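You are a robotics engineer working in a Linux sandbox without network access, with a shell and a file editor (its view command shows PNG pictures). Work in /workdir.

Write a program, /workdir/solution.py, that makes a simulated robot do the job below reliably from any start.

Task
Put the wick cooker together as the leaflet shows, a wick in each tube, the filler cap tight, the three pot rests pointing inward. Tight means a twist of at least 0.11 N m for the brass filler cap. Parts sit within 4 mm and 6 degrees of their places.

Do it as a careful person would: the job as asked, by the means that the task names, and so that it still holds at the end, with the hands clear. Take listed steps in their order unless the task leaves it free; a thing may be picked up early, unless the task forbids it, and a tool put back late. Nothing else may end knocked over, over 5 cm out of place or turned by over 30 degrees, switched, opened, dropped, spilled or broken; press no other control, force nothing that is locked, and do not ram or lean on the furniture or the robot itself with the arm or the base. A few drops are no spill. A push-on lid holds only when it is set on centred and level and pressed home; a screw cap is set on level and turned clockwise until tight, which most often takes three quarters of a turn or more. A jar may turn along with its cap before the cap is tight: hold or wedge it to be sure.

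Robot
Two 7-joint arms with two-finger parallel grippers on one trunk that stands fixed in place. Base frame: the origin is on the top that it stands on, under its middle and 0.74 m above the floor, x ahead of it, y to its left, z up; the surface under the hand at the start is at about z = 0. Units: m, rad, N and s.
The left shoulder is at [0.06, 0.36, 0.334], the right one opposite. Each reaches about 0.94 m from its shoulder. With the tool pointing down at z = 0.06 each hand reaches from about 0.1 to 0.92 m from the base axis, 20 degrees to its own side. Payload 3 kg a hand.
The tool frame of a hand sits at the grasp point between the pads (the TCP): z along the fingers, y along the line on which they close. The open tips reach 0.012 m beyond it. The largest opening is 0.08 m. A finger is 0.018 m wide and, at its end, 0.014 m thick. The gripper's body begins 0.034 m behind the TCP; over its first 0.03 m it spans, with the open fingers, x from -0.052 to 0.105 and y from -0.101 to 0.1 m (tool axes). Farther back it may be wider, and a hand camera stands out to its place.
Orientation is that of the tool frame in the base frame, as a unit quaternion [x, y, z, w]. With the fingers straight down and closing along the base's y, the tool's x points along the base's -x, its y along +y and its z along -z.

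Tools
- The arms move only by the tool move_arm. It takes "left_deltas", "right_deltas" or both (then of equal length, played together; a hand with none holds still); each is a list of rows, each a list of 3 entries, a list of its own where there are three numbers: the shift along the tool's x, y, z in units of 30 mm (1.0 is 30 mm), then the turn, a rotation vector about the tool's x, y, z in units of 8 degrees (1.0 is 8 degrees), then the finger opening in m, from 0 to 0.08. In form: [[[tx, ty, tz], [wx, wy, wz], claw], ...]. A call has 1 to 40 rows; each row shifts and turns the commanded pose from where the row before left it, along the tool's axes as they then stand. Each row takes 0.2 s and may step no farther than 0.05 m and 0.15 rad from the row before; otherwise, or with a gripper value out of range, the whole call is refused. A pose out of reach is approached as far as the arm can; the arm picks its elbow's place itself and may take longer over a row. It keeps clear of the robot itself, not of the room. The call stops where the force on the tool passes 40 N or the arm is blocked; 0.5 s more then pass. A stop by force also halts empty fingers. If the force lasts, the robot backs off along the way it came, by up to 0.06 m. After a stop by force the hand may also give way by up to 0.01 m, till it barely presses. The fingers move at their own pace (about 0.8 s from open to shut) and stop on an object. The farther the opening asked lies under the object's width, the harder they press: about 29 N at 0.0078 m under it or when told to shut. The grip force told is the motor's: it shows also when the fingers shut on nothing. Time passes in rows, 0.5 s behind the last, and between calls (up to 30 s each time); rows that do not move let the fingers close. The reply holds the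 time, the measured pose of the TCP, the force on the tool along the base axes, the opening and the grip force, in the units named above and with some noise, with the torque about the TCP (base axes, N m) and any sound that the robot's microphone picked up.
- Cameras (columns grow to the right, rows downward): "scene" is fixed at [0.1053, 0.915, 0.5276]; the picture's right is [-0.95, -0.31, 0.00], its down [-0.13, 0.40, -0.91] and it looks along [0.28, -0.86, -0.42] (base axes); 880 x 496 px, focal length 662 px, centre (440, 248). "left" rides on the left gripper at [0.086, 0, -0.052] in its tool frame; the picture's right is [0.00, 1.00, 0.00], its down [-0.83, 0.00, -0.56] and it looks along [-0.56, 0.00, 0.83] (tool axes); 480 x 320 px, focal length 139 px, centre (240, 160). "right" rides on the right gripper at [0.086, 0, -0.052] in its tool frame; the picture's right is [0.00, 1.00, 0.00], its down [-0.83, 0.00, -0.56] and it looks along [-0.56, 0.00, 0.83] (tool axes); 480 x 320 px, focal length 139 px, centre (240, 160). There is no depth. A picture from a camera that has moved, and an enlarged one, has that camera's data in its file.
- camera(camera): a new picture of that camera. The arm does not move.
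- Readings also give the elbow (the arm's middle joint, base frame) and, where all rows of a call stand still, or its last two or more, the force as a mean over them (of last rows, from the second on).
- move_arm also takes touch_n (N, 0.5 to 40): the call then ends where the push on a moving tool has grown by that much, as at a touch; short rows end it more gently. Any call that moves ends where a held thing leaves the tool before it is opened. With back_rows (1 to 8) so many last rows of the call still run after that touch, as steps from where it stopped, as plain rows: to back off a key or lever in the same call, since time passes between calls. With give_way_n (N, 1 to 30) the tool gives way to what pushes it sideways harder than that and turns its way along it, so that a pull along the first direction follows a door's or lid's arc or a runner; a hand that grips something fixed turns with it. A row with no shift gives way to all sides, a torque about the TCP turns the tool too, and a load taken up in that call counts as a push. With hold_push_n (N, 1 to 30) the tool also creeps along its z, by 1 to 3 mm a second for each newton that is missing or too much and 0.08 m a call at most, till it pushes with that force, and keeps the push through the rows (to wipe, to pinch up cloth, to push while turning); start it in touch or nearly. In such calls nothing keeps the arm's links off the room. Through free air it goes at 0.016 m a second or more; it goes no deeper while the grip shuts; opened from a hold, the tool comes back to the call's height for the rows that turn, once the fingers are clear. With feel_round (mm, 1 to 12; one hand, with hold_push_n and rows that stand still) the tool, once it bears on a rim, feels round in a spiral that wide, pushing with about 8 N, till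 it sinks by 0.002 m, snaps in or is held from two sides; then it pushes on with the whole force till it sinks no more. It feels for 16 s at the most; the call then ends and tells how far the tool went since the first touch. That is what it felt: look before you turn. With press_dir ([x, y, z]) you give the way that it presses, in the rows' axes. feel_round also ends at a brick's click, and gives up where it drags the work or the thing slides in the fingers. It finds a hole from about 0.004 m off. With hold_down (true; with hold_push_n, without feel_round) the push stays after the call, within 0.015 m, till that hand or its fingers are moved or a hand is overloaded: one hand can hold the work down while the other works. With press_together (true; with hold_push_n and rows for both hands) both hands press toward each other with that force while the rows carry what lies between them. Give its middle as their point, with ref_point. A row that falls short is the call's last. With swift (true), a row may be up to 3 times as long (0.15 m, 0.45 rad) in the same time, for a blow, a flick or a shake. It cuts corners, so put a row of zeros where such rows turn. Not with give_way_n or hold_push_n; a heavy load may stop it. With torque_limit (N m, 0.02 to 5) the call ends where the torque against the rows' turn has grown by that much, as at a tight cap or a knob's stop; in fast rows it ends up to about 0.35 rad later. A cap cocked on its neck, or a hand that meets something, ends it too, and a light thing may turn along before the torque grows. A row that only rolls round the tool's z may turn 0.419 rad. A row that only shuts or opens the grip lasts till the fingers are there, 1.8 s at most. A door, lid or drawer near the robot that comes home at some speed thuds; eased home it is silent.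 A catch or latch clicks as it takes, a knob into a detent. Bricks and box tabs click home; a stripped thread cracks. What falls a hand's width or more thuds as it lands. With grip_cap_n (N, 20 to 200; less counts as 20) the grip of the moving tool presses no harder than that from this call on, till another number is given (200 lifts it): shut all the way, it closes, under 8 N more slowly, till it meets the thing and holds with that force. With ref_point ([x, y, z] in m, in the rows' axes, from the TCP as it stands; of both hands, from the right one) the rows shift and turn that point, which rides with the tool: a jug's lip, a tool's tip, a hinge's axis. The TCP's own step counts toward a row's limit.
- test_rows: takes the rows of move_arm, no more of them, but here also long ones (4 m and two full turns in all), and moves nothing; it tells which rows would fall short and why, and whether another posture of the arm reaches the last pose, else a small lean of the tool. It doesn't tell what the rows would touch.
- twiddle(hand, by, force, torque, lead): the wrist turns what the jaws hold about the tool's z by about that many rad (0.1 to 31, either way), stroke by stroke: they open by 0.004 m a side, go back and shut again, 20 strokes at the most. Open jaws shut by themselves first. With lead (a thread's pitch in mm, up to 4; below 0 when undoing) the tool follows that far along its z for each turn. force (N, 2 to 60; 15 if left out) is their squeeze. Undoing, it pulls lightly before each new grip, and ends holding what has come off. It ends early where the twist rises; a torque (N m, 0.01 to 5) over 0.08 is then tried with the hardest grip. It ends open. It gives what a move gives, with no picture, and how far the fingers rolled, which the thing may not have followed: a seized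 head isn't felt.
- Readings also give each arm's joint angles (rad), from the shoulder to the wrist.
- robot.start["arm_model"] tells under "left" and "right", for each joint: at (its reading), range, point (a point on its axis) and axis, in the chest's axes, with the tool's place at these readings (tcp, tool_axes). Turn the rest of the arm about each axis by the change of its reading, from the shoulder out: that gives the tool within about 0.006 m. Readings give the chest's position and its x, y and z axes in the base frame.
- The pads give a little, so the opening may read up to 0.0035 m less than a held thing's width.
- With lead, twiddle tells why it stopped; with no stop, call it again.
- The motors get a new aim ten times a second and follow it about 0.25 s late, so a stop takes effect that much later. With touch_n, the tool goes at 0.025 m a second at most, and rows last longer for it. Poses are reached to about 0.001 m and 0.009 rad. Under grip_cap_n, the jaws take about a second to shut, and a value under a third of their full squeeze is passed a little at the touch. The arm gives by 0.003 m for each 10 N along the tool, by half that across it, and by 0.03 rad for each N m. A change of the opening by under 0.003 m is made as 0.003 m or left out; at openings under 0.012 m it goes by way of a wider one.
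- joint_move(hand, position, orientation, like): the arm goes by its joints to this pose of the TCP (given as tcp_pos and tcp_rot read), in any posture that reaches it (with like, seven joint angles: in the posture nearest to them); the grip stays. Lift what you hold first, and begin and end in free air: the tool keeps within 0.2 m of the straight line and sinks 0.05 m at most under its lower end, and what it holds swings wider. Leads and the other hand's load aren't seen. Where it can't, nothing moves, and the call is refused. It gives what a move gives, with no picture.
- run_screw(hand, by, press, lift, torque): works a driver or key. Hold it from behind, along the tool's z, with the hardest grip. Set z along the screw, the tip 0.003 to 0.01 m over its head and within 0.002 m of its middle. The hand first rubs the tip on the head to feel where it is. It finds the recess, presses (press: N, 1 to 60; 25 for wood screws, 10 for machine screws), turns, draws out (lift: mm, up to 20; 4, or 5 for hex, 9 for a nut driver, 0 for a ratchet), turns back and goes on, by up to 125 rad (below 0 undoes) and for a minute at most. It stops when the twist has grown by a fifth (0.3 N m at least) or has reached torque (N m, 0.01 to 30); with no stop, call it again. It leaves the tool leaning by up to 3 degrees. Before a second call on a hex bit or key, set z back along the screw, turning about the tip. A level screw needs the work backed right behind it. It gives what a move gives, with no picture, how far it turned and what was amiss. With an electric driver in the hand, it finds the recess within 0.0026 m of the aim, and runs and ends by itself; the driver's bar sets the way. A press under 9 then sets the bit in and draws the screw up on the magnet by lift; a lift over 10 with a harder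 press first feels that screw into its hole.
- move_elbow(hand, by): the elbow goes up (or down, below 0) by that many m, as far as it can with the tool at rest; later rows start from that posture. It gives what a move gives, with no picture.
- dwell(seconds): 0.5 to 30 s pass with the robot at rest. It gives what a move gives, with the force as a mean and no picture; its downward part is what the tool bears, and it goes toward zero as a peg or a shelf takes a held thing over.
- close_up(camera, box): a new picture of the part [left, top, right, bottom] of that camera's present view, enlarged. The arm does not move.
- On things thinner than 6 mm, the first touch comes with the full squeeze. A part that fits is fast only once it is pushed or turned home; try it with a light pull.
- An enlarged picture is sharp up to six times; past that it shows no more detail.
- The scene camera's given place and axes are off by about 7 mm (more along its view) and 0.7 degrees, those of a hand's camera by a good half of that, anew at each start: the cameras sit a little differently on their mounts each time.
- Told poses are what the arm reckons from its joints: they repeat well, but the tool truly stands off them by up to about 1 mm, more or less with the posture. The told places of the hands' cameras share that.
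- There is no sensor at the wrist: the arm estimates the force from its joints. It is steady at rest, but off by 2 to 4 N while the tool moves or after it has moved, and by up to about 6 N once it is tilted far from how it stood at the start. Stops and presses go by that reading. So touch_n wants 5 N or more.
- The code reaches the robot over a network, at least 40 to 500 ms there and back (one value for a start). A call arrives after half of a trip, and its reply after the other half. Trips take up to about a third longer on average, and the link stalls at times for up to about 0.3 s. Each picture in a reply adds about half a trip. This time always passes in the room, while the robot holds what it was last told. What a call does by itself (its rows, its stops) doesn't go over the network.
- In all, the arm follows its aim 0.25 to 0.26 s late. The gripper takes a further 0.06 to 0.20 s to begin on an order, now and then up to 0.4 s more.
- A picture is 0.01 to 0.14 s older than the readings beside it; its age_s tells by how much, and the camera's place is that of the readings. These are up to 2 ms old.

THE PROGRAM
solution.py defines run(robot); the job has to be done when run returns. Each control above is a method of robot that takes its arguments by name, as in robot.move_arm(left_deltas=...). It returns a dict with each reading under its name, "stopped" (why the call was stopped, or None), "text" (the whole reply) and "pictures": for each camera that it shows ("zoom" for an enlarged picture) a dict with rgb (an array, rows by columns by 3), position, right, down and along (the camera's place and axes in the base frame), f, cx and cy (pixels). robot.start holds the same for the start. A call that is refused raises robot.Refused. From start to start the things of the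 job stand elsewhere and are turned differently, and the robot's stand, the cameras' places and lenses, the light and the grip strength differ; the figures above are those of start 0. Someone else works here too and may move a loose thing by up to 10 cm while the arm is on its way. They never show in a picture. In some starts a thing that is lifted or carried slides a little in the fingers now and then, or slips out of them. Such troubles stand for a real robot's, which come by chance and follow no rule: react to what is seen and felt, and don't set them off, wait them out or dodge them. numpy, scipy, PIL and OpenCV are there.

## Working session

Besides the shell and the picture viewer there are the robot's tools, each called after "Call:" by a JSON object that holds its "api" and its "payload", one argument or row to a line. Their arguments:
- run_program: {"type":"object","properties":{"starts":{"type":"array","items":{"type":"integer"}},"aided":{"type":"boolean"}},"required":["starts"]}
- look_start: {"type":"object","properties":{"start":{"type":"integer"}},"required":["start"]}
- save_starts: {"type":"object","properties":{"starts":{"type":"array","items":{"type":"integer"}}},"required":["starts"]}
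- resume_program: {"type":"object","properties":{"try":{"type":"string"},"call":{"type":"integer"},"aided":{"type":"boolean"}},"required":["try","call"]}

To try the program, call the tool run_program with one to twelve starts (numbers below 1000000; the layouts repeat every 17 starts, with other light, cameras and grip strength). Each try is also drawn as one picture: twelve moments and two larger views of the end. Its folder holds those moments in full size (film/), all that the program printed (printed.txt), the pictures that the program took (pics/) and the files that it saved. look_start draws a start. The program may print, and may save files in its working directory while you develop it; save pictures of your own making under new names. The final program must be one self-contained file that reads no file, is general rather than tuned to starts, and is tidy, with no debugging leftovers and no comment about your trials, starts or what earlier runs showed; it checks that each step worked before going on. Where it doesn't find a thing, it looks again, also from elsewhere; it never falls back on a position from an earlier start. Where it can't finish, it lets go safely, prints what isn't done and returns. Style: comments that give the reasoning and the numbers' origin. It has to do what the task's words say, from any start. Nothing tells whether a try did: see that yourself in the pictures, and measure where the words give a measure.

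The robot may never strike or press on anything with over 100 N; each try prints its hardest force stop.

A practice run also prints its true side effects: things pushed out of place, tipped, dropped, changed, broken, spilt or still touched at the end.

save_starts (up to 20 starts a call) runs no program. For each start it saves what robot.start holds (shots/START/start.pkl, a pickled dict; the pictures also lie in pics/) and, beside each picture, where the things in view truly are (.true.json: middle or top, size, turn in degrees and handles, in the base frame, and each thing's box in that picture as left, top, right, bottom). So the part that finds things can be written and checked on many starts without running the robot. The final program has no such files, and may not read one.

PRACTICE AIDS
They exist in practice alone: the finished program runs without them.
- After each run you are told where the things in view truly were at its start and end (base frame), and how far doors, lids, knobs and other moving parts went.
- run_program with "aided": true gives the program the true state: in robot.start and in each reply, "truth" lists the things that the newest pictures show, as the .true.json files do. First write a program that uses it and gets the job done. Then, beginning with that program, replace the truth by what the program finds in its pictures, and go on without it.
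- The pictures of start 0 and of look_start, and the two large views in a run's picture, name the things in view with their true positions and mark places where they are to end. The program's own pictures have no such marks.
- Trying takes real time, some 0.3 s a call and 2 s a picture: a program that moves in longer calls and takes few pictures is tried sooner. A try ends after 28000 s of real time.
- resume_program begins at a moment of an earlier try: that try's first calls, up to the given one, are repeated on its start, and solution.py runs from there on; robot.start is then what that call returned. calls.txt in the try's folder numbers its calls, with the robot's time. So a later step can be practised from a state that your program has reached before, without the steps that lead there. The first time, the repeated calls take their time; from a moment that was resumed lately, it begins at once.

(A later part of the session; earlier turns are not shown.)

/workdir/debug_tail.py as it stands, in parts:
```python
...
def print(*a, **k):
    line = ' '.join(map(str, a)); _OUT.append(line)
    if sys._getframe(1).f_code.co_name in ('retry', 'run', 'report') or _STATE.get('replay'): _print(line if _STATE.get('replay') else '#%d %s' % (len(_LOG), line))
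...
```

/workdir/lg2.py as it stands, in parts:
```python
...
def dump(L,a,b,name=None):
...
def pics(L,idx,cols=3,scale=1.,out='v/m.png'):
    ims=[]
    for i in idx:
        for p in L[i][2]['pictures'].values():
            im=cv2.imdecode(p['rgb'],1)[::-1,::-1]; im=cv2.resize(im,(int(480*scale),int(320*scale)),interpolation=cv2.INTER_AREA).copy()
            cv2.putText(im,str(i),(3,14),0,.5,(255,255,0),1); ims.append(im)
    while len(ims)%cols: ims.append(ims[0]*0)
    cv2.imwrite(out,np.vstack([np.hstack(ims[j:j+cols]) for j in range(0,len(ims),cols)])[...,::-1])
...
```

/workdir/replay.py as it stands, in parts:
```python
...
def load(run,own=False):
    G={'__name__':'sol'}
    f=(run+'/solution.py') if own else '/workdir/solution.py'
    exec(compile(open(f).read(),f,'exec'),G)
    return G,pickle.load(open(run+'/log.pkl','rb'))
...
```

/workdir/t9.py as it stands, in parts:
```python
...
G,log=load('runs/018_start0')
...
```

Call:
{"api": "run_program", "payload": {
  "starts": [1,4],
  "aided": true
}}

```text
start 1: the program ran to its end; ended at 2306 s after 605 calls; force stops 0; side effects: none; picture: runs/052_start1/film.png
truly, at the start (base frame, m): green fuel tank middle [0.333, -0.002, 0.062], turned 83.0 degrees; cotton wick middle [0.252, -0.152, 0.041], turned -90.0 degrees; cotton wick middle [0.252, -0.2, 0.041], turned -90.0 degrees; cotton wick middle [0.252, -0.248, 0.041], turned -90.0 degrees; cotton wick middle [0.302, -0.152, 0.041], turned -90.0 degrees; cotton wick middle [0.302, -0.2, 0.041], turned -90.0 degrees; cotton wick middle [0.302, -0.248, 0.041], turned -90.0 degrees; narrow burner sleeve middle [0.258, 0.358, 0.051], turned -170.0 degrees; wide burner sleeve middle [0.094, 0.127, 0.043], turned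 57.0 degrees; wind shield middle [0.432, 0.228, 0.054], turned -90.0 degrees; flame spreader middle [0.342, -0.304, 0.021], turned -90.0 degrees; iron pot rest middle [0.438, -0.147, 0.072], turned 0.0 degrees; iron pot rest middle [0.439, -0.197, 0.072], turned 0.0 degrees; iron pot rest middle [0.439, -0.247, 0.072], turned 0.0 degrees; brass filler cap middle [0.407, -0.347, 0.014], turned -88.0 degrees; leaflet middle [0.629, -0.002, 0.133], turned -90.0 degrees
truly, at the end (base frame, m): green fuel tank middle [0.333, -0.002, 0.062], turned 83.0 degrees; cotton wick middle [0.338, 0.035, 0.106], turned 62.0 degrees; cotton wick middle [0.252, -0.2, 0.041], turned -90.0 degrees; cotton wick middle [0.252, -0.248, 0.041], turned -90.0 degrees; cotton wick middle [0.368, 0.012, 0.106], turned -129.0 degrees; cotton wick middle [0.302, -0.2, 0.041], turned -90.0 degrees; cotton wick middle [0.302, -0.248, 0.041], turned -90.0 degrees; narrow burner sleeve middle [0.258, 0.358, 0.051], turned -170.0 degrees; wide burner sleeve middle [0.094, 0.127, 0.043], turned 57.0 degrees; wind shield middle [0.432, 0.228, 0.054], turned -90.0 degrees; flame spreader middle [0.342, -0.304, 0.021], turned -90.0 degrees; iron pot rest middle [0.37, -0.126, 0.011], turned 109.0 degrees; iron pot rest middle [0.374, 0.052, 0.127], turned 52.0 degrees; iron pot rest middle [0.333, -0.002, 0.084], turned -13.0 degrees; brass filler cap middle [0.407, -0.347, 0.014], turned -88.0 degrees
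#98 Trying again: a part slipped out of the left hand.
#148 Trying again: a part slipped out of the right hand.
#164 Trying again: no pot rest was found within reach.
#216 Trying again: a part slipped out of the right hand.
#230 Trying again: no pot rest was found within reach.
#274 Trying again: no pot rest was found within reach.
#290 Trying again: no pot rest was found within reach.
#303 Trying again: no pot rest was found within reach.
#329 FAILED rest no pot rest was found within reach
#437 Trying again: no pot rest was found within reach.
#453 Trying again: no pot rest was found within reach.
#466 Trying again: no pot rest was found within reach.
#574 Trying again: no pot rest was found within reach.
#590 Trying again: no pot rest was found within reach.
#603 FAILED rest no pot rest was found within reach
#606 calls 606 t 2306 cpu 1947

start 4: the program ran to its end; ended at 1894 s after 633 calls; force stops 1, the hardest at 40 N; side effects: ws leg1 was dropped, not set down; ws leg0 was dropped, not set down; picture: runs/052_start4/film.png
truly, at the start (base frame, m): green fuel tank middle [0.362, 0.018, 0.062], turned -90.0 degrees; cotton wick middle [0.252, -0.152, 0.041], turned -90.0 degrees; cotton wick middle [0.252, -0.2, 0.041], turned -90.0 degrees; cotton wick middle [0.252, -0.248, 0.041], turned -90.0 degrees; cotton wick middle [0.302, -0.152, 0.041], turned -90.0 degrees; cotton wick middle [0.302, -0.2, 0.041], turned -90.0 degrees; cotton wick middle [0.302, -0.248, 0.041], turned -90.0 degrees; narrow burner sleeve middle [0.304, 0.39, 0.049], turned -100.0 degrees; wide burner sleeve middle [0.184, 0.265, 0.048], turned 6.0 degrees; wind shield middle [0.432, 0.228, 0.054], turned -90.0 degrees; flame spreader middle [0.281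, -0.334, 0.021], turned -1.0 degrees; iron pot rest middle [0.438, -0.147, 0.072], turned 0.0 degrees; iron pot rest middle [0.438, -0.197, 0.072], turned 0.0 degrees; iron pot rest middle [0.438, -0.247, 0.072], turned 0.0 degrees; brass filler cap middle [0.361, -0.303, 0.016], turned -117.0 degrees; leaflet middle [0.633, 0.014, 0.133], turned -90.0 degrees
truly, at the end (base frame, m): green fuel tank middle [0.379, 0.043, 0.062], turned -81.0 degrees; cotton wick middle [0.295, -0.066, 0.013], turned 178.0 degrees; cotton wick middle [0.252, -0.2, 0.041], turned -90.0 degrees; cotton wick middle [0.252, -0.248, 0.041], turned -90.0 degrees; cotton wick middle [0.349, 0.018, 0.106], turned 8.0 degrees; cotton wick middle [0.385, 0.005, 0.106], turned 131.0 degrees; cotton wick middle [0.302, -0.248, 0.041], turned -90.0 degrees; narrow burner sleeve middle [0.304, 0.39, 0.049], turned -99.0 degrees; wide burner sleeve middle [0.184, 0.265, 0.048], turned 6.0 degrees; wind shield middle [0.432, 0.228, 0.054], turned -90.0 degrees; flame spreader middle [0.281, -0.334, 0.021], turned -1.0 degrees; iron pot rest middle [0.379, -0.17, 0.011], turned 48.0 degrees; iron pot rest middle [0.314, 0.123, 0.127], turned -51.0 degrees; iron pot rest middle [0.445, 0.053, 0.127], turned 9.0 degrees; brass filler cap middle [0.361, -0.303, 0.016], turned -117.0 degrees
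#99 Trying again: a part slipped out of the left hand.
#117 Trying again: no wick was found within reach.
#136 Trying again: no wick was found within reach.
#189 Trying again: a part slipped out of the right hand.
#213 Trying again: the right arm stopped (stopped in row 1 (right hand): the force on the tool passed its limit at 40 N (the readings are from after the stop); the commanded pose is now the measured one).
#230 Trying again: no pot rest was found within reach.
#249 Trying again: no pot rest was found within reach.
#269 Trying again: no pot rest was found within reach.
#306 FAILED rest the tank was not where it had been
#334 Trying again: a part slipped out of the right hand.
#349 Trying again: no pot rest was found within reach.
#367 Trying again: the pot rest cannot be reached.
#373 Trying again: no pot rest was found within reach.
#424 Trying again: no pot rest was found within reach.
#535 Trying again: no pot rest was found within reach.
#568 Trying again: a part slipped out of the left hand.
#634 calls 634 t 1894 cpu 1080
```

```bash
cd /workdir; grep -v "^    fit.*locate" runs/052_start4/debug.txt | cut -c1-135 | awk '/^== rest/{f=1} f' | grep -v "see_tank\|measure_load" | head -100
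```

```text
== rest  call 172 t 367 cpu 121
  plan right [ 0.4545 -0.1474  0.128 ] lean -1 yaw 180
    fit #176 confirm rest n1 sup 0.78 d [-0.1 -0.0 0.1] [-0.   0.   0.1] tilt 1.6 err [0.9 -0.1 -0.3] true tilt 2
  plan right [ 0.4544 -0.147   0.128 ] lean -2 yaw 180
    fit #179 confirm rest n1 sup 0.74 d [-0.5 -0.1 0.4] [-0.2  0.2  0.1] tilt 1.4 err [0.5 -0.2 0.2] true tilt 2
    fit #182 confirm rest n1 sup 0.76 d [0.1 0.0 0.1] [-0.1 -0.4  0.1] tilt 2.1 err [1.1 -0.0 -0.4] true tilt 2
  picked call 185 w 0.0050
DROP rest [ 0.439  -0.1321  0.2805]
   SOUND 187 None  the tool's z of: [4.538, -1.396] chest position: [0.0002, -0.0002, 0.334] chest axes: [[1.0, 0.0, 0.0], [0.0, 1.0, 0
Trying again: a part slipped out of the right hand.
== rest  call 189 t 398 cpu 124
  scan [ 0.4399 -0.132   0.    ]
  plan right [ 0.3644 -0.1129  0.039 ] lean 17 yaw 105
    fit #201 confirm rest n1 sup 1.00 d [-0.0 -0.2 -0.7] [ 0.3  0.1 -0.1] tilt 72.7 err [-0.4 0.3 -0.7] true tilt 73
  plan right [ 0.3644 -0.1125  0.0393] lean 17 yaw 105
    fit #206 confirm rest n1 sup 0.87 d [-0.0 0.3 0.1] [-0.5  0.2 -0.1] tilt 73.3 err [-0.2 0.7 0.6] true tilt 73
    fit #209 confirm rest n1 sup 0.80 d [-0.4 0.1 0.3] [0.  0.2 0.1] tilt 73.2 err [-0.5 0.5 0.9] true tilt 73
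   STOP 210 move_arm stopped in row 1 (right hand): the force on the tool passed its limit at 40 N (the readings are from after the sto
Trying again: the right arm stopped (stopped in row 1 (right hand): the force on the tool passed its limit at 40 N (the readings are fr
== rest  call 213 t 463 cpu 155
  scan [ 0.3775 -0.1149  0.    ]
  push left [ 0.3426 -0.1372  0.034 ] lean -0 yaw 105 way [ 0.0193  0.0052 -0.    ] call 220
Trying again: no pot rest was found within reach.
== rest  call 230 t 527 cpu 186
  scan [ 0.3696 -0.1299  0.    ]
  push left [ 0.3643 -0.1281  0.0215] lean -0 yaw 105 way [ 0.02   0.001 -0.   ] call 240
Trying again: no pot rest was found within reach.
== rest  call 249 t 597 cpu 264
  scan [ 0.3903 -0.1267  0.    ]
  push left [ 0.4323 -0.1207  0.0215] lean -0 yaw 135 way [-0.0198 -0.003   0.    ] call 259
Trying again: no pot rest was found within reach.
== rest  call 269 t 668 cpu 333
  scan [ 0.4047 -0.125   0.    ]
  plan right [ 0.4542 -0.1972  0.128 ] lean -1 yaw 180
    fit #281 confirm rest n1 sup 0.73 d [0.1 -0.2 -0.0] [-0.4 -0.1  0.2] tilt 1.2 err [0.1 1.2 -0.3] true tilt 2
  plan right [ 0.454  -0.1937  0.128 ] lean -1 yaw 179
    fit #284 confirm rest n1 sup 0.74 d [-0.2 0.0 0.3] [ 0.  -0.   0.2] tilt 2.1 err [0.6 -0.7 1.2] true tilt 2
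    fit #287 confirm rest n1 sup 0.77 d [0.1 -0.1 -0.8] [-0.  -0.4  0. ] tilt 2.4 err [1.0 -0.9 0.2] true tilt 2
  picked call 290 w 0.0050
    fit #305 turn_tank tank n3 sup 0.84 d [1.2 1.0 0.0] [ 0.   0.  -0.3] tilt 0.0 err [-0.0 -0.2 0.0] true tilt 0
    fit #305 turn_tank tank n3 sup 0.37 d [1.2 0.9 0.1] [-0.   0.   0.6] tilt 0.0 err [-0.1 -0.3 0.1] true tilt 0
FAILED rest the tank was not where it had been
== rest  call 314 t 778 cpu 370
  scan [ 0.4551 -0.1967  0.    ]
  plan right [ 0.4521 -0.1955  0.1281] lean -3 yaw 178
    fit #321 confirm rest n1 sup 0.75 d [-0.1 -0.3 -0.0] [-0.4  0.1  0.1] tilt 3.1 err [0.0 1.2 0.1] true tilt 3
  plan right [ 0.452  -0.1947  0.128 ] lean -3 yaw 179
    fit #324 confirm rest n1 sup 0.78 d [-0.1 -0.0 -0.3] [0.  0.7 0.2] tilt 2.4 err [-0.5 0.3 -0.1] true tilt 3
    fit #327 confirm rest n1 sup 0.79 d [0.1 -0.1 -0.1] [ 0.1 -0.3 -0.1] tilt 3.2 err [-0.4 -0.1 0.2] true tilt 3
  picked call 330 w 0.0050
DROP rest [ 0.4766 -0.0561  0.2887]
   SOUND 332 None st position: [0.0002, -0.0002, 0.334] chest axes: [[1.0, 0.0, 0.0], [0.0, 1.0, 0.0], [0.0, 0.0, 1.0]] heard: thud sto
Trying again: a part slipped out of the right hand.
== rest  call 334 t 838 cpu 410
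  scan [ 0.4781 -0.0565  0.    ]
  push left [ 0.3568 -0.087   0.0239] lean 20 yaw 105 way [ 0.0223 -0.0283  0.    ] call 340
   STOP 346 move_arm stopped in row 13 (left hand): the force on the tool changed by as much as was asked; the commanded pose now lies 
Trying again: no pot rest was found within reach.
== rest  call 349 t 898 cpu 448
  scan [ 0.4225 -0.0973  0.    ]
  plan left [ 0.4275 -0.1186  0.0208] lean 2 yaw -110
    fit #366 confirm rest n1 sup 0.81 d [-0.1 -0.2 0.4] [-0.1 -0.  -0. ] tilt 87.2 err [-1.4 -2.2 -0.6] true tilt 87
Trying again: the pot rest cannot be reached.
== rest  call 367 t 959 cpu 483
  push left [ 0.4541 -0.1215  0.0215] lean -0 yaw 120 way [-0.0163  0.0115 -0.    ] call 367
Trying again: no pot rest was found within reach.
== rest  call 373 t 996 cpu 498
  scan [ 0.4345 -0.1076  0.    ]
  plan right [ 0.454  -0.2475  0.1282] lean -2 yaw 180
    fit #385 confirm rest n1 sup 0.78 d [-0.0 0.1 -0.2] [-0.  0.  0.] tilt 1.8 err [0.2 0.4 -0.8] true tilt 2
  plan right [ 0.4534 -0.2467  0.1278] lean -2 yaw -180
    fit #388 confirm rest n1 sup 0.80 d [0.0 -0.2 -0.5] [-0.3  0.1  0.2] tilt 1.6 err [0.4 -0.4 -0.8] true tilt 2
    fit #391 confirm rest n1 sup 0.82 d [-0.4 -0.2 -0.3] [-0.3  0.2  0.1] tilt 1.5 err [-0.0 -0.4 -0.7] true tilt 2
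  picked call 394 w 0.0050
    fit #411 sits_right rest n1 sup 0.89 d [-0.1 0.3 1.3] [ 0.2 -0.1  0.6] tilt 0.2 err [1.6 0.5 0.9] true tilt 2
== rest  call 412 t 1075 cpu 526
  scan [ 0.3293 -0.2149 -0.    ]
  push right [ 0.4306 -0.0412  0.0801] lean -0 yaw 90 way [-0.0617 -0.0571  0.    ] call 418
Trying again: no pot rest was found within reach.
== rest  call 424 t 1130 cpu 560
  scan [ 0.4294 -0.0412  0.    ]
  scan [ 0.3607  0.0249 -0.    ]
  scan [ 0.3894 -0.1952 -0.    ]
  scan [ 0.3293 -0.2149 -0.    ]
  scan [ 0.3618  0.2249 -0.    ]
  scan [ 0.1607  0.0261 -0.    ]
  scan [ 0.1595 -0.1739 -0.    ]
  scan [ 0.3321  0.2751 -0.    ]
  scan [ 0.3582 -0.3951 -0.    ]
  scan [ 0.1618  0.2261 -0.    ]
  scan [ 0.1582 -0.3939 -0.    ]
  scan [ 0.3631  0.4449 -0.    ]
  scan [ 0.1631  0.4461 -0.    ]
Trying again: no pot rest was found within reach.
== rest  call 535 t 1640 cpu 988
  scan [ 0.3293 -0.2149 -0.    ]
  plan left [ 0.4009 -0.1582  0.0205] lean -0 yaw 108
    fit #551 confirm rest n1 sup 0.91 d [-0.0 -0.3 0.4] [ 0.1 -0.1  0.1] tilt 89.9 err [-0.9 -0.6 -0.2] true tilt 90
  plan left [ 0.4005 -0.1573  0.0205] lean -0 yaw 108
    fit #555 confirm rest n1 sup 0.83 d [0.1 0.1 0.4] [-0.3 -0.2  0.1] tilt 90.3 err [-0.8 -0.2 -0.2] true tilt 90
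```

```bash
cd /workdir && grep -v "^    fit.*locate" runs/052_start4/debug.txt | cut -c1-135 | tail -24; python - <<'EOF'
import pickle,lg2
L=pickle.load(open('/workdir/runs/052_start4/log.pkl','rb'))
lg2.dump(L,207,212); lg2.dump(L,556,572)
idx=[i for i in list(range(198,222))+list(range(353,368))+list(range(412,420))+list(range(555,575)) if not isinstance(L[i][2],str) and L[i][2].get('pictures')]; print(idx)
lg2.pics(L,[201,206,209,idx[4],366,417,555,558,562][:9] if 0 else [i for i in idx if i in (201,206,209,219,366,417,555,558,559,562,565,572,574)][:12],3,.85)
EOF
```

```text
    fit #604 hand_over rest n2 sup 0.62 d [0.1 0.2 1.1] [ 0.4 -1.7  0.2] tilt 44.2 err [-33.6 -1.5 1.3] true tilt 45
    fit #604 hand_over rest n2 sup 0.62 d [0.1 0.2 1.1] [ 0.4 -1.7  0.2] tilt 44.2 err [-33.6 -1.5 1.3] true tilt 45
    fit #604 hand_over rest n2 sup 0.62 d [0.1 0.2 1.1] [ 0.4 -1.7  0.2] tilt 44.2 err [-33.6 -1.5 1.3] true tilt 45
    fit #604 hand_over rest n2 sup 0.62 d [0.1 0.2 1.1] [ 0.4 -1.7  0.2] tilt 44.2 err [-33.6 -1.5 1.3] true tilt 45
    fit #604 hand_over rest n2 sup 0.62 d [0.1 0.2 1.1] [ 0.4 -1.7  0.2] tilt 44.2 err [-33.6 -1.5 1.3] true tilt 45
    fit #604 hand_over rest n2 sup 0.62 d [0.1 0.2 1.1] [ 0.4 -1.7  0.2] tilt 44.2 err [-33.6 -1.5 1.3] true tilt 45
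    fit #604 hand_over rest n2 sup 0.62 d [0.1 0.2 1.1] [ 0.4 -1.7  0.2] tilt 44.2 err [-33.6 -1.5 1.3] true tilt 45
    fit #604 hand_over rest n2 sup 0.62 d [0.1 0.2 1.1] [ 0.4 -1.7  0.2] tilt 44.2 err [-33.6 -1.5 1.3] true tilt 45
    fit #604 hand_over rest n2 sup 0.62 d [0.1 0.2 1.1] [ 0.4 -1.7  0.2] tilt 44.2 err [-33.6 -1.5 1.3] true tilt 45
    fit #604 hand_over rest n2 sup 0.62 d [0.1 0.2 1.1] [ 0.4 -1.7  0.2] tilt 44.2 err [-33.6 -1.5 1.3] true tilt 45
    fit #604 hand_over rest n2 sup 0.62 d [0.1 0.2 1.1] [ 0.4 -1.7  0.2] tilt 44.2 err [-33.6 -1.5 1.3] true tilt 45
    fit #604 hand_over rest n2 sup 0.62 d [0.1 0.2 1.1] [ 0.4 -1.7  0.2] tilt 44.2 err [-33.6 -1.5 1.3] true tilt 45
    fit #604 hand_over rest n2 sup 0.62 d [0.1 0.2 1.1] [ 0.4 -1.7  0.2] tilt 44.2 err [-33.6 -1.5 1.3] true tilt 45
    fit #604 hand_over rest n2 sup 0.62 d [0.1 0.2 1.1] [ 0.4 -1.7  0.2] tilt 44.2 err [-33.6 -1.5 1.3] true tilt 45
    fit #604 hand_over rest n2 sup 0.62 d [0.1 0.2 1.1] [ 0.4 -1.7  0.2] tilt 44.2 err [-33.6 -1.5 1.3] true tilt 45
    fit #604 hand_over rest n2 sup 0.62 d [0.1 0.2 1.1] [ 0.4 -1.7  0.2] tilt 44.2 err [-33.6 -1.5 1.3] true tilt 45
    fit #604 hand_over rest n2 sup 0.62 d [0.1 0.2 1.1] [ 0.4 -1.7  0.2] tilt 44.2 err [-33.6 -1.5 1.3] true tilt 45
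  handed over call 610 w 0.0050
    fit #617 measure_load rest n2 sup 1.00 d [-0.0 0.0 -0.0] [-0.   0.   0.1] tilt 0.2 err [21.4 -26.2 1.8] true tilt 0
    fit #619 see_tank tank n2 sup 0.89 d [0.2 -0.5 0.0] [-0.  0. -0.] tilt 0.0 err [0.6 -0.8 -0.3] true tilt 0
    fit #623 measure_load rest n2 sup 1.00 d [-0.0 0.0 -0.0] [ 0.   0.  -0.4] tilt 0.2 err [21.2 -26.7 1.4] true tilt 0
    fit #625 see_tank tank n2 sup 0.81 d [-0.3 0.2 -0.2] [-0.  -0.  -0.1] tilt 0.0 err [0.3 -0.6 -0.5] true tilt 0
    fit #631 sits_right rest n1 sup 0.80 d [-0.0 -0.3 -2.4] [0.8 1.  1. ] tilt 1.3 err [22.8 -27.8 -3.2] true tilt 2
calls 634 t 1894 cpu 1080
207 move_ r 1 {} [ 0.3644 -0.1131  0.0669] z [-0.065  0.285 -0.956] F [0.0, 0.5, 2.5] w 0.0569 
208 move_ r 9 {'touch_n': 6.0} [ 0.3646 -0.1128  0.037 ] z [-0.065  0.285 -0.956] F [-1.0, 1.3, 2.1] w 0.0569 
209 close_up []
210 move_ r 1 {} [ 0.3648 -0.113   0.0376] z [-0.067  0.283 -0.957] F [-1.4, -0.8, 2.4] w 0.0043 stopped in row 1 (right hand): the force on the tool passed 
211 move_ r 1 {} [ 0.3648 -0.113   0.0375] z [-0.067  0.283 -0.957] F [-1.3, -0.6, 1.5] w 0.0565 
212 move_ r 5 {} [ 0.3648 -0.1132  0.0649] z [-0.067  0.283 -0.957] F [-1.2, -0.7, -0.3] w 0.0565 
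556 move_ l 1 {} [ 0.3997 -0.1577  0.0483] z [ 0.002 -0.001 -1.   ] F [-1.3, 1.5, -0.2] w 0.0259 
557 move_ l 9 {'touch_n': 6.0} [ 0.4001 -0.1572  0.0203] z [ 0.002 -0.001 -1.   ] F [-1.6, 0.8, 2.2] w 0.0259 stopped in row 9 (left hand): the force on the tool changed 
558 move_ l 1 {} [ 0.4001 -0.1572  0.0203] z [ 0.002 -0.001 -1.   ] F [-1.8, 0.7, 1.9] w 0.0259 
559 close_up []
560 move_ l 1 {} [ 0.4    -0.1572  0.0203] z [ 0.003 -0.002 -1.   ] F [-1.3, 1.0, 0.5] w 0.0112 
561 move_ l 7 {} [ 0.3998 -0.1576  0.0613] z [ 0.001  0.004 -1.   ] F [-1.0, 1.3, -2.4] w 0.0108 
562 close_up []
563 move_ r 1 {} [ 0.3234 -0.2167  0.8039] z [-0.003  0.003 -1.   ] F [-0.6, -0.1, -0.1] w 0.0248 
564 move_ l 9 {} [ 0.3999 -0.1574  0.1893] z [ 0.001  0.004 -1.   ] F [-1.5, 1.1, 0.5] w 0.0108 
565 joint l 0 {} [ 0.4148 -0.1602  0.2027] z [-0.049 -0.114 -0.992] F [-0.4, 0.4, -1.4] w 0.0108 
566 move_ l 1 {} [ 0.4148 -0.1602  0.2027] z [-0.048 -0.114 -0.992] F [-0.8, 0.5, 1.1] w 0.023 
567 move_ l 1 {} [ 0.4151 -0.1601  0.2027] z [-0.048 -0.114 -0.992] F [-2.3, 0.4, 0.6] w 0.0 
568 joint l 0 {} [ 0.491  -0.0399  0.5488] z [-0.021 -0.065 -0.998] F [-1.3, 1.6, 0.4] w 0.0 
569 joint l 0 {} [0.3233 0.2161 0.8042] z [ 0.  0. -1.] F [-0.6, 1.3, 1.0] w 0.0 
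570 joint r 0 {} [ 0.5204 -0.02    0.2234] z [-0.499 -0.499 -0.708] F [-1.0, -0.8, 2.4] w 0.0248 
571 close_up []
572 joint r 0 {} [ 0.4566 -0.1002  0.295 ] z [-0.283 -0.257 -0.924] F [0.2, -0.7, 0.9] w 0.0248 
[201, 206, 209, 215, 217, 219, 354, 357, 359, 364, 366, 413, 415, 417, 555, 559, 562, 571, 574]
```

View /workdir/v/m.png

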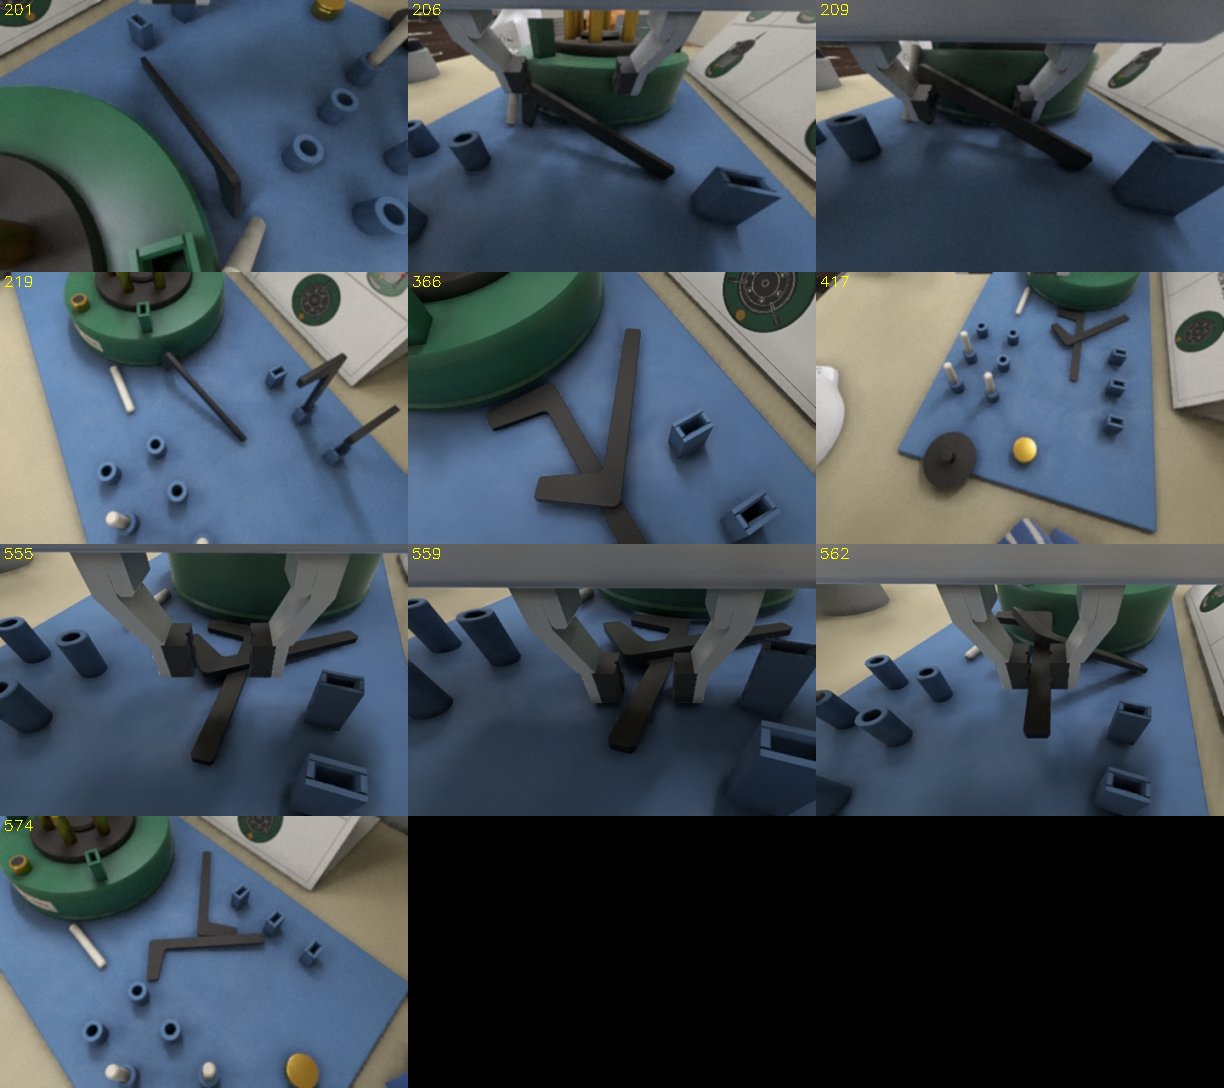

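```bash
cd /workdir; ls; wc -l src/*.py; awk 'length>120' src/*.py | wc -l
```

```text
__pycache__
ba1.py
build.py
corr0L.npy
corr0R.npy
data.py
debug_tail.py
dev.py
dryall.sh
e1.py
e2.py
e3.py
e4.py
e5.py
e6.py
ed.py
fake.py
fv.py
geo.py
lg.py
lg2.py
m1.py
m2.py
m3.py
m4.py
mont.py
old_arm.py
ov.py
pics
pv.py
replay.py
runs
shots
solution.py
src
src_bak1
src_bak2
src_bak3
src_bak4
src_bak5
src_bak6
src_bak7
src_bak8_lengthwise
src_bak9
start0
t1.py
t10.py
t11.py
t12.py
t13.py
t14.py
t15.py
t16.py
t17.py
t18.py
t19.py
t2.py
t20.py
t21.py
t22.py
t23.py
t24.py
t25.py
t26.py
t27.py
t28.py
t29.py
t3.py
t30.py
t31.py
t32.py
t4.py
t40.py
t41.py
t42.py
t43.py
t44.py
t45.py
t46.py
t5.py
t50.py
t51.py
t52.py
t53.py
t54.py
t55.py
t56.py
t57.py
t58.py
t6.py
t60.py
t61.py
t62.py
t63.py
t64.py
t65.py
t66.py
t67.py
t7.py
t70.py
t71.py
t72.py
t73.py
t74.py
t75.py
t76.py
t77.py
t78.py
t8.py
t9.py
truth_all.txt
v
x10.py
x12.py
x14.py
x15.py
x20.py
x21.py
x22.py
x23.py
x30.py
x31.py
x32.py
x40.py
x41.py
x70.py
x72.py
xb.py
xb.sh
xd.py
xhead.py
xlib.py
   105 src/a_head.py
   205 src/b_arm.py
   170 src/c_parts.py
   210 src/d_see.py
   255 src/e_find.py
   253 src/f_room.py
   786 src/g_job.py
  1984 total
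0
```

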